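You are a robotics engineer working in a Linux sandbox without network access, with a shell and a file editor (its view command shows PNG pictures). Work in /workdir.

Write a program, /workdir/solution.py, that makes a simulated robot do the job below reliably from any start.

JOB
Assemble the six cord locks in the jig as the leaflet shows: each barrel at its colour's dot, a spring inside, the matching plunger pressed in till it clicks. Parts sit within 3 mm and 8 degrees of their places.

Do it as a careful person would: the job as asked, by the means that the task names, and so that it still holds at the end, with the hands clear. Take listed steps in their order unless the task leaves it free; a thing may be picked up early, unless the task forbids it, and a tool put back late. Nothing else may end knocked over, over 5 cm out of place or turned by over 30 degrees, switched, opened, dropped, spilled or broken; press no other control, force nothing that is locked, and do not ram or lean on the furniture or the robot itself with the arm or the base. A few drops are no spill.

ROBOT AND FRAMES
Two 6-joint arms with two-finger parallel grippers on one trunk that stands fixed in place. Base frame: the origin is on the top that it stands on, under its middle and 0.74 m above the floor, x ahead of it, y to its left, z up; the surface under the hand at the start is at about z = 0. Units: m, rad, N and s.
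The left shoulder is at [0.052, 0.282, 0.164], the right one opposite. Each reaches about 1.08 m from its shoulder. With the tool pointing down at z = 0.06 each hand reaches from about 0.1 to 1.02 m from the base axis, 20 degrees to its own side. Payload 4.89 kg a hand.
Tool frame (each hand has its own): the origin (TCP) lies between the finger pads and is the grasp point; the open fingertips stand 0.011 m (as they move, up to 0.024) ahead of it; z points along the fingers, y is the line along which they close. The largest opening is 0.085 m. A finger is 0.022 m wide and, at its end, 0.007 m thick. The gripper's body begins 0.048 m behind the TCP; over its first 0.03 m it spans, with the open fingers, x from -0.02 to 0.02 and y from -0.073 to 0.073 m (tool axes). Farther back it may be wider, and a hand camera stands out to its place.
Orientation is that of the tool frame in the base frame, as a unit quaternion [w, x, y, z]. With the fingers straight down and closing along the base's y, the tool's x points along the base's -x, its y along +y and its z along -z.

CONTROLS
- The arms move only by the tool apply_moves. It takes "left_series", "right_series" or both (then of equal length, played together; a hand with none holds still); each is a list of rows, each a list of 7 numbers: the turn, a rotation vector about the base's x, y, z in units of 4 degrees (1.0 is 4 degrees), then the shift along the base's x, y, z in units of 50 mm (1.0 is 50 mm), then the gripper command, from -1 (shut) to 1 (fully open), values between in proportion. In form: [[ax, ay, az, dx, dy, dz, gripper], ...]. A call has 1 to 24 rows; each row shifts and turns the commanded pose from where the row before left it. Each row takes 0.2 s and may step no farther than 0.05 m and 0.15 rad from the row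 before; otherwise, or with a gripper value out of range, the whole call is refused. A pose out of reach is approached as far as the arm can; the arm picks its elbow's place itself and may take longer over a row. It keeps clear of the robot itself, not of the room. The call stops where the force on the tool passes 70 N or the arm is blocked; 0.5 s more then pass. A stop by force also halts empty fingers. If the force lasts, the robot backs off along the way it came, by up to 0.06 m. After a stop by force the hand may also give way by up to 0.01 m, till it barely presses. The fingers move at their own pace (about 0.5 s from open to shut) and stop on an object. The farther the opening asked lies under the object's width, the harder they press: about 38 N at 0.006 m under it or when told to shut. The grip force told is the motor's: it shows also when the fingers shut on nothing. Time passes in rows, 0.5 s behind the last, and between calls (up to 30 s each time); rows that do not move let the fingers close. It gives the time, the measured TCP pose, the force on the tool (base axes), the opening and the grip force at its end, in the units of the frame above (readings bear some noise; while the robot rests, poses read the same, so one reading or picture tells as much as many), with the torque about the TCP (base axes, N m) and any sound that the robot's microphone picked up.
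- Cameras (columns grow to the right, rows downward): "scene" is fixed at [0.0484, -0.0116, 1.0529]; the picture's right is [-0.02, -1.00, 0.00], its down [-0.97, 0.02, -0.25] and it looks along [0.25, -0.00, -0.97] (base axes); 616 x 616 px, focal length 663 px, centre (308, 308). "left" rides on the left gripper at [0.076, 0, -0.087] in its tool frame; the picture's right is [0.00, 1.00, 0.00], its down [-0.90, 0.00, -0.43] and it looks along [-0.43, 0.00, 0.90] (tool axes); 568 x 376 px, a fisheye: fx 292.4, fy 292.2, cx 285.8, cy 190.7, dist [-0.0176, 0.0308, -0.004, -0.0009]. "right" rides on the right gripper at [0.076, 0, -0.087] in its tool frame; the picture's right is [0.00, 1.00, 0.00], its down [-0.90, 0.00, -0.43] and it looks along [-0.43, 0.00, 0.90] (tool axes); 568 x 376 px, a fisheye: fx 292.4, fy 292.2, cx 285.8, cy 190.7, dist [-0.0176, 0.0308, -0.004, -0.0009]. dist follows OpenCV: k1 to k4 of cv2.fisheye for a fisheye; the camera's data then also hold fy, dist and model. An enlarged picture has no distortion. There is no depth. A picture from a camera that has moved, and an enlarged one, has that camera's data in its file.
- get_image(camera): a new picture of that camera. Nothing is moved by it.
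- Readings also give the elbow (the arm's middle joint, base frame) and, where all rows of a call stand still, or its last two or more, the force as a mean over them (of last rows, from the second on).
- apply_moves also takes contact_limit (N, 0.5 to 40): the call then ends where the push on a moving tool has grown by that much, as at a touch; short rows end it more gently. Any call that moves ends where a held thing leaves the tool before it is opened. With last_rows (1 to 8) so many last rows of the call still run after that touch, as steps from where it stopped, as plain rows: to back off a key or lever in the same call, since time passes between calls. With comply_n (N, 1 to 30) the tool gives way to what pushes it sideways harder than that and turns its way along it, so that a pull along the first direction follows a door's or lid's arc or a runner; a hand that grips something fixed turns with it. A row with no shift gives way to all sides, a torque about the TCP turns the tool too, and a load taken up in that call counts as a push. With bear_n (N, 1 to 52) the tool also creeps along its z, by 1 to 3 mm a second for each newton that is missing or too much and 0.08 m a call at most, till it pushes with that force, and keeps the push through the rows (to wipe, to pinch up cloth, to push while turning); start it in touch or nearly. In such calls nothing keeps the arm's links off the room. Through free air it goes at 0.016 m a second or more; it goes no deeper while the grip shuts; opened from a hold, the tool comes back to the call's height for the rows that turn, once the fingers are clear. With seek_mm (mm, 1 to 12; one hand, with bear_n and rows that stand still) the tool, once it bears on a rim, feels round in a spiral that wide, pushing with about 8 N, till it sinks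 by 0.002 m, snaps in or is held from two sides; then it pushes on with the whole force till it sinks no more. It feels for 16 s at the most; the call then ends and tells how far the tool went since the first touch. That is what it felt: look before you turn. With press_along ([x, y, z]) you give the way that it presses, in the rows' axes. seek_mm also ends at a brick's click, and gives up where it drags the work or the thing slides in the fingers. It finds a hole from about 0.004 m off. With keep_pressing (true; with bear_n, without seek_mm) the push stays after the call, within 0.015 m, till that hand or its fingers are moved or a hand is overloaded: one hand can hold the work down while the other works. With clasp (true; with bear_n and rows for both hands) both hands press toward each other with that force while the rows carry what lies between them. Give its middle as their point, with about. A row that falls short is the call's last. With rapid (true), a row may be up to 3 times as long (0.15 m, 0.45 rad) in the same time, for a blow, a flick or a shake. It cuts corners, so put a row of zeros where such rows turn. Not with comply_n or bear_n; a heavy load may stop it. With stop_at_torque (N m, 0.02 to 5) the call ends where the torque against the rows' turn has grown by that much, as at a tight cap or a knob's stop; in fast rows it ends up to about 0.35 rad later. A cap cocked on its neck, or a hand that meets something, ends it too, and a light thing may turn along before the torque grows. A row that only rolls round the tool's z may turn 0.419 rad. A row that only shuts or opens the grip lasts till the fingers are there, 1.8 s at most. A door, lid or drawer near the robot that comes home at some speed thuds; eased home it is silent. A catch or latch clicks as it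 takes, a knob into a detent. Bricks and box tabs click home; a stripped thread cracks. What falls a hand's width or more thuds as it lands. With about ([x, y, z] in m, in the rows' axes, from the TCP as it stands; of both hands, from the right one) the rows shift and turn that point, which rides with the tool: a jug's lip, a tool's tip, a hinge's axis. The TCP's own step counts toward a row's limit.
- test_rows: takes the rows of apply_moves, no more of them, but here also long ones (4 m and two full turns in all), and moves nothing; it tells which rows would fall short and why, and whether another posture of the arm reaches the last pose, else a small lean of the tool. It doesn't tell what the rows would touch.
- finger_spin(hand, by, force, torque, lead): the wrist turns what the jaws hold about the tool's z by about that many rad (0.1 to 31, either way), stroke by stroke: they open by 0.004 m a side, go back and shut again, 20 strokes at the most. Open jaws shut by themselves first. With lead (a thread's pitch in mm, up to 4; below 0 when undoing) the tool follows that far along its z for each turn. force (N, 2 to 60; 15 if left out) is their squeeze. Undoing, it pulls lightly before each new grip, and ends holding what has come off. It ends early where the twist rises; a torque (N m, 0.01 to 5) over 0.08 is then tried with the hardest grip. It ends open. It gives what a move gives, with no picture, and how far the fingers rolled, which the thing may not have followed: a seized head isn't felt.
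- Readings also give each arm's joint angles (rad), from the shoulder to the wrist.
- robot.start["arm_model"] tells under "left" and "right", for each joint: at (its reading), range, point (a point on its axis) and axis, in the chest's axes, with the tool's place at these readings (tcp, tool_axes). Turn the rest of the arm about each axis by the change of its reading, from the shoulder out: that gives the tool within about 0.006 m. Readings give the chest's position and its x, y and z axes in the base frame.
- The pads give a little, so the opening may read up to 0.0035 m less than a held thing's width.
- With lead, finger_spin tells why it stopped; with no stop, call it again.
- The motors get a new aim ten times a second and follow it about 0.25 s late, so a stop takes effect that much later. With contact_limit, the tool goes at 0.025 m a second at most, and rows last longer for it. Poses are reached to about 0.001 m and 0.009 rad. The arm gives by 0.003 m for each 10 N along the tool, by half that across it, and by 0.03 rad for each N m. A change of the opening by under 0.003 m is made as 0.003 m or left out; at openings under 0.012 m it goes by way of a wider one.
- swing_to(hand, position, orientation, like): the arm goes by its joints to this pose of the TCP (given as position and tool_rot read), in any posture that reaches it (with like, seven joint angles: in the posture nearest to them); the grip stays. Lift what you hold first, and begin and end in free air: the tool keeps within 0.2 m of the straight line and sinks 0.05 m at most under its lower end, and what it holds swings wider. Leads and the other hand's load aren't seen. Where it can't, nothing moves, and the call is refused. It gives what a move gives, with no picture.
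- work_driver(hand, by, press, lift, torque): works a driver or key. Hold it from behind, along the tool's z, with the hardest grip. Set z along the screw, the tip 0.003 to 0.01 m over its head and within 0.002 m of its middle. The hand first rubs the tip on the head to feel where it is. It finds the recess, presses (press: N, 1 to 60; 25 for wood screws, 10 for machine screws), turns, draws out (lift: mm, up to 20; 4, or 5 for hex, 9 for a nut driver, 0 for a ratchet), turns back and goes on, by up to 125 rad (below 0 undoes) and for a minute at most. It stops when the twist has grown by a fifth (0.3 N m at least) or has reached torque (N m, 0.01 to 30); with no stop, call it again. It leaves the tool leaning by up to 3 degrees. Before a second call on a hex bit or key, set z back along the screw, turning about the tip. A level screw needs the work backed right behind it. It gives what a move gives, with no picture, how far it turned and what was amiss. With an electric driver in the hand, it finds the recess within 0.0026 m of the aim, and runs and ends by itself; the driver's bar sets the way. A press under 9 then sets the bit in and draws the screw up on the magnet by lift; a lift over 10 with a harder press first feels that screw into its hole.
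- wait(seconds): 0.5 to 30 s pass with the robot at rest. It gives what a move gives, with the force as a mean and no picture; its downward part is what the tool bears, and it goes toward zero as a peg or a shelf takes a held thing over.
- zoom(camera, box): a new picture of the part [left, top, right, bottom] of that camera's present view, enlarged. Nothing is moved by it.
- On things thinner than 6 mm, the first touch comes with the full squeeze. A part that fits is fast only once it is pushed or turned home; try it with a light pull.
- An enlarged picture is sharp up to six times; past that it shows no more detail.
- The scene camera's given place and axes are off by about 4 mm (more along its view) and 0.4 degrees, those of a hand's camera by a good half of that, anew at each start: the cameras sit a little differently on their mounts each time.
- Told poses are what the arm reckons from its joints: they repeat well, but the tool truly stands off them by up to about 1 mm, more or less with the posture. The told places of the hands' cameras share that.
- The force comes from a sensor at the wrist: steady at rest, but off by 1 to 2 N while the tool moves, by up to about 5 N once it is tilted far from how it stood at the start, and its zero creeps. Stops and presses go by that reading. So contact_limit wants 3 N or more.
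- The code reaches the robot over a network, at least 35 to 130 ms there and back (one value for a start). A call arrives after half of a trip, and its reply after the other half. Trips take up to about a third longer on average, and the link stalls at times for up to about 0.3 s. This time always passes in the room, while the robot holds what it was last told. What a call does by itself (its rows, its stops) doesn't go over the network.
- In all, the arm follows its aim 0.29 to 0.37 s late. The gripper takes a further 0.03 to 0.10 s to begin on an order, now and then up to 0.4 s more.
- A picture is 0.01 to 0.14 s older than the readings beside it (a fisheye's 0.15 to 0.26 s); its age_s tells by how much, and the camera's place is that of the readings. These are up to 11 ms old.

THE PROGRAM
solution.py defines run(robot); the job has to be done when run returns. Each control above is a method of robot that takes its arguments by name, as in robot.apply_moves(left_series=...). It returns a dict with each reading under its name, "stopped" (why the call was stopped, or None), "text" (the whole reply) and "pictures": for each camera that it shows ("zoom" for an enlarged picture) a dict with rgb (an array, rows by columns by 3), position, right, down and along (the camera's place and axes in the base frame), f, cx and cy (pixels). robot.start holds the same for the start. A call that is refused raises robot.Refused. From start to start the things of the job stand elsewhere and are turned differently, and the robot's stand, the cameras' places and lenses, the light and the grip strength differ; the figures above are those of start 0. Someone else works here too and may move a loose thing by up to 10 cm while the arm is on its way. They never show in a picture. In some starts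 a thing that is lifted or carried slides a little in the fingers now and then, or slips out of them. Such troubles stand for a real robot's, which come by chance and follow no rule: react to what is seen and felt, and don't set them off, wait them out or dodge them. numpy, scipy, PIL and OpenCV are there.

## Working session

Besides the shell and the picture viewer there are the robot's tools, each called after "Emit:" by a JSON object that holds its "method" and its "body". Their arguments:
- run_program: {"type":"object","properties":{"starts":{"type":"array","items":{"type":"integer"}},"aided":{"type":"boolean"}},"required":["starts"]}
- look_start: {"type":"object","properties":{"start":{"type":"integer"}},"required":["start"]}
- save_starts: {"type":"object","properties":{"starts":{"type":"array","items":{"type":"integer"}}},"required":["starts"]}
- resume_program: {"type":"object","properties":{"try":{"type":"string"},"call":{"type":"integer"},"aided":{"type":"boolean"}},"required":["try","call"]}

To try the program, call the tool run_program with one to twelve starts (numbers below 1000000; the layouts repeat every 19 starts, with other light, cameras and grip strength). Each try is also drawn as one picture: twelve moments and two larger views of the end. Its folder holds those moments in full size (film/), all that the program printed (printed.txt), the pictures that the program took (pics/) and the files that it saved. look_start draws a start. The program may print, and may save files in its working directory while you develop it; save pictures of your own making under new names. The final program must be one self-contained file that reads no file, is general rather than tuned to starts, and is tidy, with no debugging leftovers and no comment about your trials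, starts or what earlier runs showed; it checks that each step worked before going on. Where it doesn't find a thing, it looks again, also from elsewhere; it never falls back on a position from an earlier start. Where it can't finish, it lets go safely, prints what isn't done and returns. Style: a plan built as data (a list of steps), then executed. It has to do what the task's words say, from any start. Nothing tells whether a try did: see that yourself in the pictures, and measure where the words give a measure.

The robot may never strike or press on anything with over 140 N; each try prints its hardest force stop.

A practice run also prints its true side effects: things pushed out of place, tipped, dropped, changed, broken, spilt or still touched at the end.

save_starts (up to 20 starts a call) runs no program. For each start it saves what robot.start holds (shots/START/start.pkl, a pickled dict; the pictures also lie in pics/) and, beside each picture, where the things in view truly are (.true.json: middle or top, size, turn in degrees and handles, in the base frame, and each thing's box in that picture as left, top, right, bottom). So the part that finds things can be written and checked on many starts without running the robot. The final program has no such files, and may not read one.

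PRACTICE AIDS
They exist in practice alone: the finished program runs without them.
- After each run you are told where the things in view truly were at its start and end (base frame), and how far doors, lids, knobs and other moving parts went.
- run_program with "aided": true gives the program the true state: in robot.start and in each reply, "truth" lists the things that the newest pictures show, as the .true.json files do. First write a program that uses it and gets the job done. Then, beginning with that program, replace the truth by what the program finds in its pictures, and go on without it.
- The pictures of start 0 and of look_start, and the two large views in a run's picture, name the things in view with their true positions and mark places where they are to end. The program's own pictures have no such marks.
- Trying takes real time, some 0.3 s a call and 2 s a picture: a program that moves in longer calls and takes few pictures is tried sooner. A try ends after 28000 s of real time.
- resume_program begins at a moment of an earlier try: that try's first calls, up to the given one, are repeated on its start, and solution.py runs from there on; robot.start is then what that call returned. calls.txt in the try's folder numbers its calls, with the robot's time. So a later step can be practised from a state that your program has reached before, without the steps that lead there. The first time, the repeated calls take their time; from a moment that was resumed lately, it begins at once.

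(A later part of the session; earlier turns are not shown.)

View /workdir/runs/021_start0/film.png

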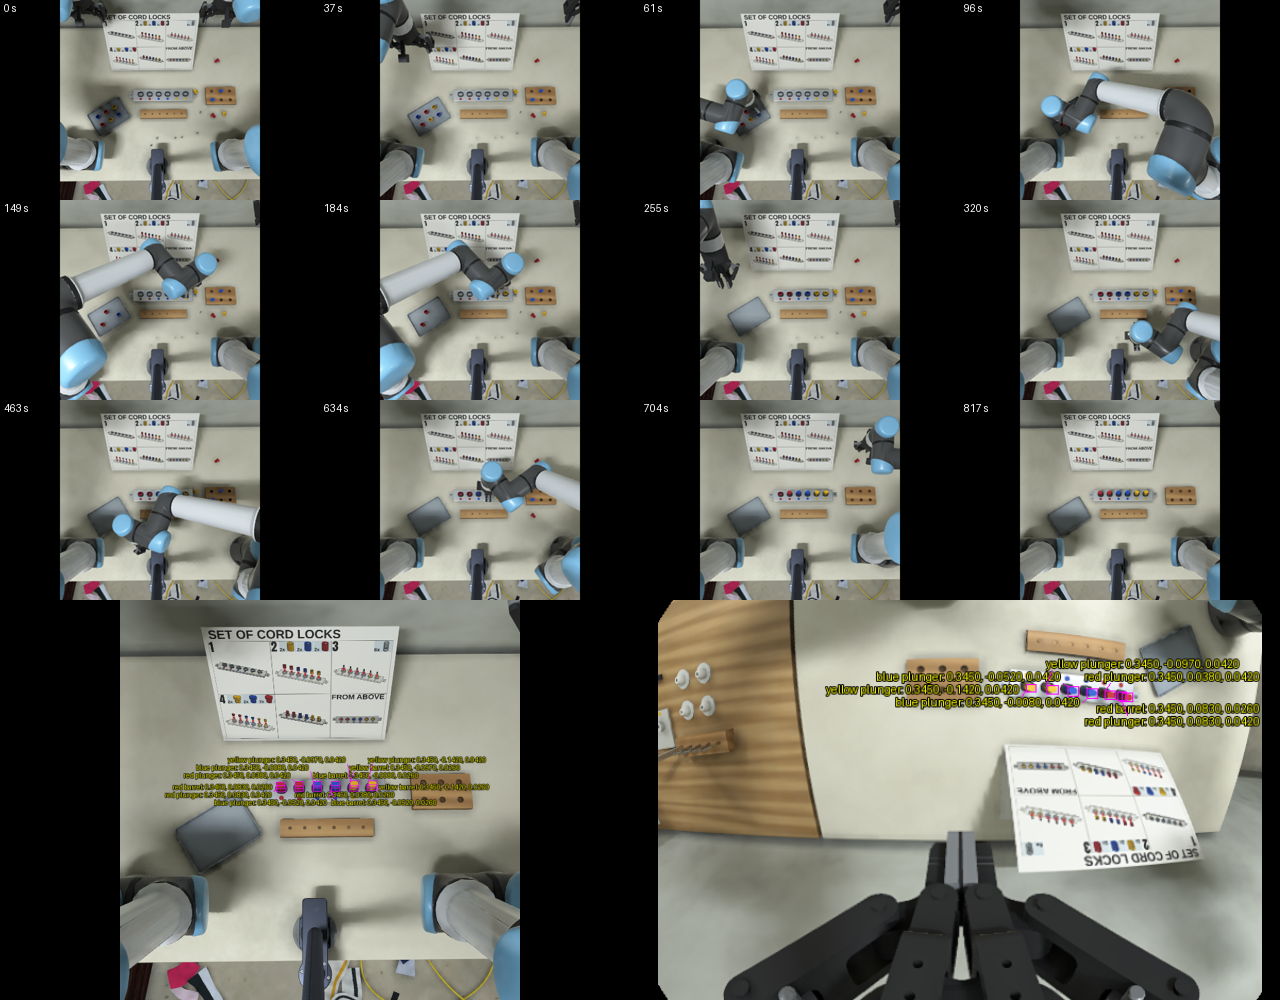

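```bash
cd /workdir && cat build.sh ed.py && wc -l src/*.py && cat src/a_core.py src/b_body.py src/c_camera.py src/d_motion.py
```

```text
#!/bin/bash
# build.sh [extra files...]: solution.py = modules + extras
cat src/[a-z]_*.py "$@" > solution.py
cat src/[a-z]_*.py > lib.py
import re
def sub(f,a,b,n=1):
    s=open('/workdir/src/'+f).read(); assert s.count(a)>=1,(f,a); assert n!=1 or s.count(a)==1,('many',f,a); open('/workdir/src/'+f,'w').write(s.replace(a,b))
def put(f,name,new):
    """replace def name (function or method) by new text"""
    s=open('/workdir/src/'+f).read()
    m=re.search(r'^( *)def '+name+r'\(.*?(?=\n+(?:\1(?:def |@|class |[A-Z#])| {0,0}[^\s])|\n*\Z)',s,re.S|re.M); assert m,name
    open('/workdir/src/'+f,'w').write(s[:m.start()]+new.strip('\n')+s[m.end():])
  133 src/a_core.py
  117 src/b_body.py
   72 src/c_camera.py
  134 src/d_motion.py
  149 src/e_fit.py
  123 src/f_parts.py
  242 src/g_table.py
  141 src/h_close.py
  262 src/i_plan.py
  437 src/j_work.py
 1810 total
"""Assembles six cord locks in their jig: barrels, then springs, then plungers.

The hand cameras survey the table.  Each part is then looked at closely, gripped
in a way that suits both its place and its seat, measured in the fingers, set in
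by feel and checked.  Units are m, rad and N; poses are 4x4 matrices.
"""
from collections import Counter
from collections.abc import Callable
from contextlib import suppress
from dataclasses import dataclass, field, replace
from functools import lru_cache, partial
from itertools import combinations, product

import cv2
import numpy as np
from scipy.ndimage import binary_fill_holes, map_coordinates
from scipy.spatial.transform import Rotation

MM = 1e-3
DEG = np.pi / 180
X, Y, Z = np.eye(3)


class Trouble(Exception):
    """A step went wrong in a way that a new attempt may mend."""


# ---------------------------------------------------------------- geometry

def turn(vector):
    return Rotation.from_rotvec(vector).as_matrix()


def rotvec(matrix):
    return Rotation.from_matrix(matrix).as_rotvec()


def pose(place=(0, 0, 0), axes=None):
    out = np.eye(4)
    out[:3, 3] = place
    if axes is not None:
        out[:3, :3] = axes
    return out


def inverse(T):
    return pose(-T[:3, :3].T @ T[:3, 3], T[:3, :3].T)


def carry(T, points):
    return np.asarray(points) @ T[:3, :3].T + T[:3, 3]


def shifted(T, step):
    return pose(T[:3, 3] + step, T[:3, :3])


def unit(v):
    return v / (np.linalg.norm(v, axis=-1, keepdims=True) + 1e-12)


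def cross(a, b):
    return np.array([a[1] * b[2] - a[2] * b[1], a[2] * b[0] - a[0] * b[2], a[0] * b[1] - a[1] * b[0]])


def wrap(angle):
    return (angle + np.pi) % (2 * np.pi) - np.pi


def heading(v):
    return np.arctan2(v[1], v[0])


def apart(a, b):
    """Distance of two places as seen from above."""
    return float(np.hypot(a[0] - b[0], a[1] - b[1]))


def tool_axes(yaw, lean=0.0):
    """Fingers down, camera toward -x at yaw 0.  A positive lean raises the camera's side."""
    return turn(Z * yaw) @ turn(Y * lean) @ np.diag([-1.0, 1.0, -1.0])


@dataclass
class Box:
    """An obstacle: a box with rounded edges."""
    frame: np.ndarray
    half: tuple
    radius: float = 0.0

    def distance(self, points):
        return Crowd([self]).distances(points)[0].reshape(np.shape(points)[:-1])

    def corners(self):
        signs = np.array([[x, y, z] for x in (-1, 1) for y in (-1, 1) for z in (-1, 1)])
        return carry(self.frame, signs * self.half)


def capsule(a, b, radius):
    a, b = np.asarray(a, float), np.asarray(b, float)
    z = unit(b - a)
    x = unit(cross(z, X if abs(z[0]) < 0.9 else Y))
    return Box(pose((a + b) / 2, np.c_[x, cross(z, x), z]), (radius, radius, np.linalg.norm(b - a) / 2 + radius), radius)


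class Crowd:
    """Many boxes, asked all at once."""

    def __init__(self, boxes):
        self.frames = np.array([box.frame for box in boxes])
        self.halves = np.array([box.half for box in boxes])[:, None]
        self.radii = np.array([box.radius for box in boxes])[:, None]

    def distances(self, points, which=slice(None)):
        frames, radii = self.frames[which], self.radii[which]
        q = np.abs((points - frames[:, None, :3, 3]) @ frames[:, :3, :3]) - self.halves[which] + radii[..., None]
        return np.linalg.norm(np.maximum(q, 0), axis=-1) + np.minimum(q.max(-1), 0) - radii

    def clearance(self, balls, far=0.03):
        """The least gap to these balls (rows of x, y, z, radius), capped at far."""
        middle = (balls[:, :3].min(0) + balls[:, :3].max(0)) / 2
        spread = np.max(np.linalg.norm(balls[:, :3] - middle, axis=1) + balls[:, 3])
        near = self.distances(middle)[:, 0] < spread + far
        return float(np.min(self.distances(balls[:, :3], near) - balls[:, 3], initial=far))


def balls_along(a, b, radius, spacing):
    count = max(2, int(np.ceil(np.linalg.norm(np.subtract(b, a)) / spacing)) + 1)
    return np.c_[np.linspace(a, b, count), np.full(count, radius)]


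def carry_balls(T, balls):
    return np.c_[carry(T, balls[:, :3]), balls[:, 3]]


# ---------------------------------------------------------------- the robot's shape

SIDE = {"left": 1, "right": -1}
OTHER = {"left": "right", "right": "left"}
FULL_GAP = 0.085
PAD_HALF, PAD_LENGTH, PAD_THICK, PAD_CORNER = 0.011, 0.03735, 0.0066, 0.0048
UPPER_ARM, FOREARM, ARM_OFFSET, WRIST_LINK, TOOL_LENGTH, SHOULDER_Z = 0.425, 0.392, 0.134, 0.1, 0.242, 0.163
JOINT_RANGE = np.array([[-2.96, 2.96], [-1.65, 1.95], [0.04, 2.86], [-1.15, 4.76], [0.0, 2.96], [-3.05, 3.05]])
MAST = [Box(pose((0, 0, 0.02)), (0.05, 0.05, 0.06), 0.04),
        Box(pose((-0.025, 0, 0.089)), (0.095, 0.026, 0.011)),
        capsule((0, 0, 0.1), (-0.165, 0, 0.85), 0.02),
        Box(pose((-0.12, 0, 0.88)), (0.08, 0.07, 0.07), 0.02)]


def tip(gap):
    """How far the fingertips stand ahead of the TCP at this opening."""
    return np.sqrt(0.0575 ** 2 - (gap / 2 - 0.0057) ** 2) - 0.0331


def pad_outline(gap):
    """The corners of a pad's face as (x, z) in the tool frame."""
    arc = np.linspace(0, np.pi / 2, 6)
    corner = np.c_[PAD_HALF - PAD_CORNER * (1 - np.cos(arc)), tip(gap) - PAD_CORNER * (1 - np.sin(arc))]
    root = tip(gap) - PAD_LENGTH
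    return np.vstack([[[PAD_HALF, root]], corner, corner[::-1] * [-1, 1], [[-PAD_HALF, root]]])


@lru_cache(maxsize=None)
def hand_balls(gap):
    """The gripper and its camera as balls in the tool frame."""
    y, end, outline = gap / 2, tip(gap), pad_outline(gap)
    finger = [balls_along((a[0], face, a[1]), (b[0], face, b[1]), 0, 0.005)
              for a, b in zip(outline, outline[1:]) for face in (y, y + PAD_THICK)]
    for x in (-0.0045, 0.0045):
        finger.append(balls_along((x, y + 0.0095, end - 0.007), (x, y + 0.0095, end - 0.04), 0.0035, 0.005))
    for x in (-0.013, 0, 0.013):
        finger.append(balls_along((x, y + 0.007, end - 0.044), (x, 0.013, -0.064), 0.0075, 0.01))
    for x in (-0.008, 0.008):
        finger.append(balls_along((x, y + 0.025, end - 0.05), (x, 0.056 + 0.09 * gap, -0.076 - 0.2 * gap), 0.008, 0.01))
    finger = np.vstack(finger)
    body = [balls_along((0, -0.022, -0.068), (0, 0.022, -0.068), 0.022, 0.015),
            balls_along((0, 0, -0.11), (0, 0, -0.15), 0.043, 0.02),
            balls_along((0.082, -0.006, -0.099), (0.082, 0.006, -0.099), 0.019, 0.012),
            balls_along((0.04, 0, -0.12), (0.07, 0, -0.105), 0.009, 0.01),
            balls_along((-0.044, 0, -0.092), (-0.044, 0, -0.11), 0.021, 0.01)]
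    return np.vstack([finger, finger * [1, -1, 1, 1], *body])


def arm_base(name):
    return np.array([0.06, 0.42 * SIDE[name], 0])


def arm_posture(name, T):
    """Joint angles and link capsules (from, to, radius) for a tool pose, or None out of reach."""
    side, base = SIDE[name], arm_base(name)
    along = T[:3, 2]
    wrist = T[:3, 3] - TOOL_LENGTH * along
    if apart(wrist, base) < ARM_OFFSET + 0.01:
        return None
    azimuth = heading(wrist - base) + side * np.arcsin(ARM_OFFSET / apart(wrist, base))
    out = np.array([np.cos(azimuth), np.sin(azimuth), 0])
    inward = -side * cross(Z, out)
    link = unit(-side * cross(along, inward))
    hub = base + Z * SHOULDER_Z
    reach = wrist - WRIST_LINK * link - hub
    r, h = reach @ out, reach[2]
    bend = (r * r + h * h - UPPER_ARM ** 2 - FOREARM ** 2) / (2 * UPPER_ARM * FOREARM)
    if abs(bend) > 1:
        return None
    elbow = np.arccos(bend)
    lift = np.arctan2(r, h) - np.arctan2(FOREARM * np.sin(elbow), UPPER_ARM + FOREARM * bend)
    pitch = lift + elbow - np.arctan2(-link[2], link @ out)
    roll = side * np.arctan2(cross(link, T[:3, 0]) @ along, -link @ T[:3, 0])
    joints = np.array([-side * wrap(azimuth), lift, elbow, wrap(pitch - 1.8) + 1.8,
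                       np.arccos(np.clip(along @ inward, -1, 1)), roll])
    knee = hub + UPPER_ARM * (np.sin(lift) * out + np.cos(lift) * Z)
    root = hub + r * out + h * Z
    links = [(base + 0.06 * Z, hub + 0.02 * Z, 0.062),
             (hub + 0.04 * inward, hub + 0.15 * inward, 0.062),
             (hub + 0.138 * inward, knee + 0.138 * inward, 0.052),
             (knee + 0.02 * inward, knee + 0.15 * inward, 0.06),
             (knee + 0.007 * inward, root + 0.007 * inward, 0.042),
             (root - 0.01 * inward, root + 0.12 * inward, 0.042),
             (root + ARM_OFFSET * inward - 0.015 * link, wrist, 0.042),
             (wrist - 0.02 * along, wrist + 0.09 * along, 0.042)]
    return joints, links


def joint_margin(joints):
    return float(min(np.min(joints - JOINT_RANGE[:, 0]), np.min(JOINT_RANGE[:, 1] - joints)))


def body_solids(tools):
    """Convex solids that cover the mast and the arms' lower links, for these tool poses."""
    globe = unit(np.array([v for v in product((-1, 0, 1), repeat=3) if any(v)], float)) * 1.1
    rim = turn(np.outer(np.arange(16), Z) * np.pi / 8) @ X
    solids = [MAST[1].corners(), np.vstack([0.047 * rim, 0.04 * rim + 0.03 * Z])]
    for name, T in tools.items():
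        solids.append(arm_base(name) + np.vstack([0.078 * rim, 0.065 * rim + 0.1 * Z]))
        solids += [np.vstack([a + radius * globe, b + radius * globe]) for a, b, radius in arm_posture(name, T)[1][:4]]
    return solids


def link_balls(links):
    share = np.linspace(0, 1, 9)[:, None]
    return np.vstack([np.c_[a + share * (b - a), np.full(len(share), radius)] for a, b, radius in links])


def link_gap(balls, links):
    """The least gap between balls and links."""
    gaps = []
    for a, b, radius in links:
        share = np.clip((balls[:, :3] - a) @ (b - a) / ((b - a) @ (b - a)), 0, 1)
        gaps.append(np.min(np.linalg.norm(balls[:, :3] - a - share[:, None] * (b - a), axis=1) - balls[:, 3]) - radius)
    return min(gaps)


# ---------------------------------------------------------------- cameras

CAMERA_TILT = np.arctan2(0.4305, 0.9026)
CAMERA_MOUNT = pose((0.076, 0, -0.087), turn(Y * -CAMERA_TILT) @ np.array([Y, -X, Z]).T)


class View:
    """A picture, the place of the camera that took it, and the hand that carried the camera."""

    def __init__(self, picture, tool, mount, gap, focus=None):
        self.picture, self.tool, self.mount, self.gap = picture, tool, mount, gap
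        self.rgb = picture["rgb"]
        self.size = np.array(self.rgb.shape[1::-1])
        self.focal = np.array([picture["f"], picture.get("fy", picture["f"])])
        self.centre = np.array([picture["cx"], picture["cy"]])
        self.warp = None
        if picture.get("model") == "fisheye":
            angle = np.linspace(0, 1.45, 146)
            self.warp = angle, angle * np.polyval([*picture["dist"][::-1], 1], angle ** 2)
        self.frame = tool @ mount
        self.eye = self.frame[:3, 3]
        self.focus = self.at_height(self.size / 2, 0) if focus is None else focus
        self.body, self.layers = [], {}

    def project(self, points):
        p = (np.asarray(points) - self.eye) @ self.frame[:3, :3]
        if self.warp is None:
            return self.centre + self.focal * p[..., :2] / np.maximum(p[..., 2:], 1e-3)
        side = np.linalg.norm(p[..., :2], axis=-1, keepdims=True) + 1e-12
        return self.centre + self.focal * p[..., :2] / side * np.interp(np.arctan2(side, p[..., 2:]), *self.warp)

    def rays(self, pixels):
        p = (np.asarray(pixels, float) - self.centre) / self.focal
        ahead = np.ones_like(p[..., :1])
        if self.warp is not None:
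            side = np.linalg.norm(p, axis=-1, keepdims=True) + 1e-12
            angle = np.interp(side, *self.warp[::-1])
            p, ahead = p / side * np.sin(angle), np.cos(angle)
        return unit(np.concatenate([p, ahead], -1)) @ self.frame[:3, :3].T

    def at_height(self, pixels, z):
        """Where the rays through these pixels come down to the height z."""
        rays = self.rays(pixels)
        return self.eye + rays * (z - self.eye[2]) / np.minimum(rays[..., 2:], -1e-3)

    def scale(self, point):
        """Pixels per metre at this point."""
        across = unit(cross(self.frame[:3, 1], point - self.eye))
        return float(np.linalg.norm(self.project(point + MM * across) - self.project(point))) / MM

    def shows(self, pixels, margin=0):
        return np.all((pixels >= margin) & (pixels <= self.size - 1 - margin), axis=-1)

    def mask(self, solids, grow=0):
        """The pixels that these convex solids (arrays of corners) cover."""
        out = np.zeros(self.rgb.shape[:2], np.uint8)
        for solid in solids:
            ahead = solid[(solid - self.eye) @ self.frame[:3, 2] > 0.01]
            if len(ahead) > 2:
                hull = cv2.convexHull(np.clip(self.project(ahead), -2e4, 2e4).astype(np.float32))
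                cv2.fillConvexPoly(out, np.round(hull * 8).astype(np.int32), 1, cv2.LINE_8, 3)
        if grow:
            out = cv2.dilate(out, cv2.getStructuringElement(cv2.MORPH_ELLIPSE, (2 * grow + 1,) * 2))
        return out

    def sample(self, image, pixels):
        where = [pixels[..., 1], pixels[..., 0]]
        if image.ndim == 2:
            return map_coordinates(image, where, order=1, mode="nearest", output=np.float32)
        return np.stack([self.sample(image[..., k], pixels) for k in range(image.shape[2])], -1)


# ---------------------------------------------------------------- moving the hands

ROW_SHIFT, ROW_TURN, MOST_ROWS = 0.05, 4 * DEG, 24
STRIDE, SWIVEL = 0.04, 0.14


def split_yaw(axes):
    """A tool orientation as a yaw and the tilt (a rotation vector) that is left."""
    yaw = heading(axes[:, 1]) - np.pi / 2
    return yaw, rotvec(turn(Z * -yaw) @ axes @ tool_axes(0).T)


def line(a, b, laps=0, stride=STRIDE):
    """Poses from a (left out) to b, a row apart; the yaw goes so many laps the long way round."""
    (yaw, tilt), (end_yaw, end_tilt) = split_yaw(a[:3, :3]), split_yaw(b[:3, :3])
    spin = wrap(end_yaw - yaw) + 2 * np.pi * laps
    step = b[:3, 3] - a[:3, 3]
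    count = int(max(np.linalg.norm(step) / stride, np.hypot(spin, np.linalg.norm(end_tilt - tilt)) / SWIVEL)) + 1
    return [pose(a[:3, 3] + s * step, turn(Z * (yaw + s * spin)) @ turn(tilt + s * (end_tilt - tilt)) @ tool_axes(0))
            for s in np.arange(1, count + 1) / count]


class Hand:
    """One arm with its gripper and camera."""

    def __init__(self, robot, name, readings):
        self.robot, self.name, self.readings = robot, name, readings
        self.lens = robot.start["pictures"][name]
        self.mount, self.mount_share = CAMERA_MOUNT, 0.0
        self.aim = self.pose
        self.asked = FULL_GAP
        self.snaps = 0
        self.rested = True

    def read(self, what):
        return self.readings[f"{self.name}_{what}"]

    @property
    def pose(self):
        w, *xyz = self.read("tool_rot")
        return pose(self.read("position"), Rotation.from_quat([*xyz, w]).as_matrix())

    @property
    def gap(self):
        return self.read("finger_gap")

    def take_in(self, reply):
        self.readings.update(reply)
        self.snaps += "snap" in str(reply.get("heard"))
        return reply["stopped"]

    def send(self, rows, **options):
        """Plays the rows; returns why they were stopped, if they were."""
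        grip = float(np.clip(2 * self.asked / FULL_GAP - 1, -1, 1))
        series = [[*map(float, row), grip] for row in rows]
        self.rested = False
        return self.take_in(self.robot.apply_moves(**{f"{self.name}_series": series}, **options))

    def follow(self, poses, **options):
        """Goes through the poses, or as far as it gets; returns why it was stopped, if it was."""
        for first in range(0, len(poses), MOST_ROWS):
            rows, aim = [], self.aim
            for T in poses[first:first + MOST_ROWS]:
                # The robot takes three decimals; what is rounded off goes into the next row.
                row = np.round([*rotvec(T[:3, :3] @ aim[:3, :3].T) / ROW_TURN, *(T[:3, 3] - aim[:3, 3]) / ROW_SHIFT], 3)
                aim = pose(aim[:3, 3] + row[3:] * ROW_SHIFT, turn(row[:3] * ROW_TURN) @ aim[:3, :3])
                rows.append(row)
            stopped = self.send(rows, **options)
            self.aim = self.pose if stopped else aim
            if not self.is_at(self.aim):
                self.rest()
            if stopped or not self.is_at(self.aim):
                self.aim = self.pose
                return stopped

    def is_at(self, T):
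        error = inverse(T) @ self.pose
        return np.linalg.norm(error[:3, 3]) < 3 * MM and np.linalg.norm(rotvec(error[:3, :3])) < 2 * DEG

    def move(self, T, stride=STRIDE, **options):
        return self.follow(line(self.aim, T, stride=stride), **options)

    def bear(self, force, rows, **options):
        """Pushes straight down with this force."""
        self.send([[0] * 6] * rows, bear_n=force, press_along=[0, 0, -1], **options)
        self.aim = self.pose

    def grip(self, gap):
        if gap != self.asked:
            self.asked = gap
            self.send([[0] * 6])

    def rest(self):
        if not self.rested:
            self.take_in(self.robot.wait(seconds=0.5))
            self.rested = True

    def blind_view(self, tool=None):
        """What the camera would cover from this pose, without a picture taken."""
        return View(self.lens, self.pose if tool is None else tool, self.mount, self.gap)

    def look(self, points=None):
        """A picture: the whole of it, or enlarged to hold these points."""
        self.rest()
        if points is None:
            picture = self.robot.get_image(camera=self.name)["pictures"][self.name]
        else:
            view = self.blind_view()
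            pixels = view.project(points)
            half = np.clip(np.ptp(pixels, axis=0).max() / 2, view.size[0] / 12, view.size[1] / 2 - 1)
            middle = np.clip((pixels.min(0) + pixels.max(0)) / 2, half, view.size - half)
            box = [int(v) for v in (*(middle - half), *(middle + half))]
            picture = self.robot.zoom(camera=self.name, box=box)["pictures"]["zoom"]
        told = Rotation.from_matrix(np.c_[picture["right"], picture["down"], picture["along"]]).as_matrix()
        tool = pose(self.read("position"), told @ CAMERA_MOUNT[:3, :3].T)
        drift = inverse(self.aim) @ tool
        self.aim = self.aim @ pose(drift[:3, 3] / 2, turn(rotvec(drift[:3, :3]) / 2))
        return View(picture, tool, self.mount, self.gap, None if points is None else np.mean(points, 0))


def viewpoint(point, yaw, slant, distance):
    """The tool pose whose camera sees the point clear of the fingers, this far off the plumb line."""
    off_axis = 13 * DEG
    axes = tool_axes(yaw, off_axis - slant)
    sight = axes @ [-np.sin(off_axis), 0, np.cos(off_axis)]
    return pose(point - distance * sight - axes @ CAMERA_MOUNT[:3, 3], axes)


def park_pose(name, inward=0.0):
    """High above the table, the shoulder turned inward by this angle."""
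    azimuth = -SIDE[name] * inward
    return pose(arm_base(name) + turn(Z * azimuth) @ [0.32, -SIDE[name] * ARM_OFFSET, 0.58], tool_axes(azimuth))
```

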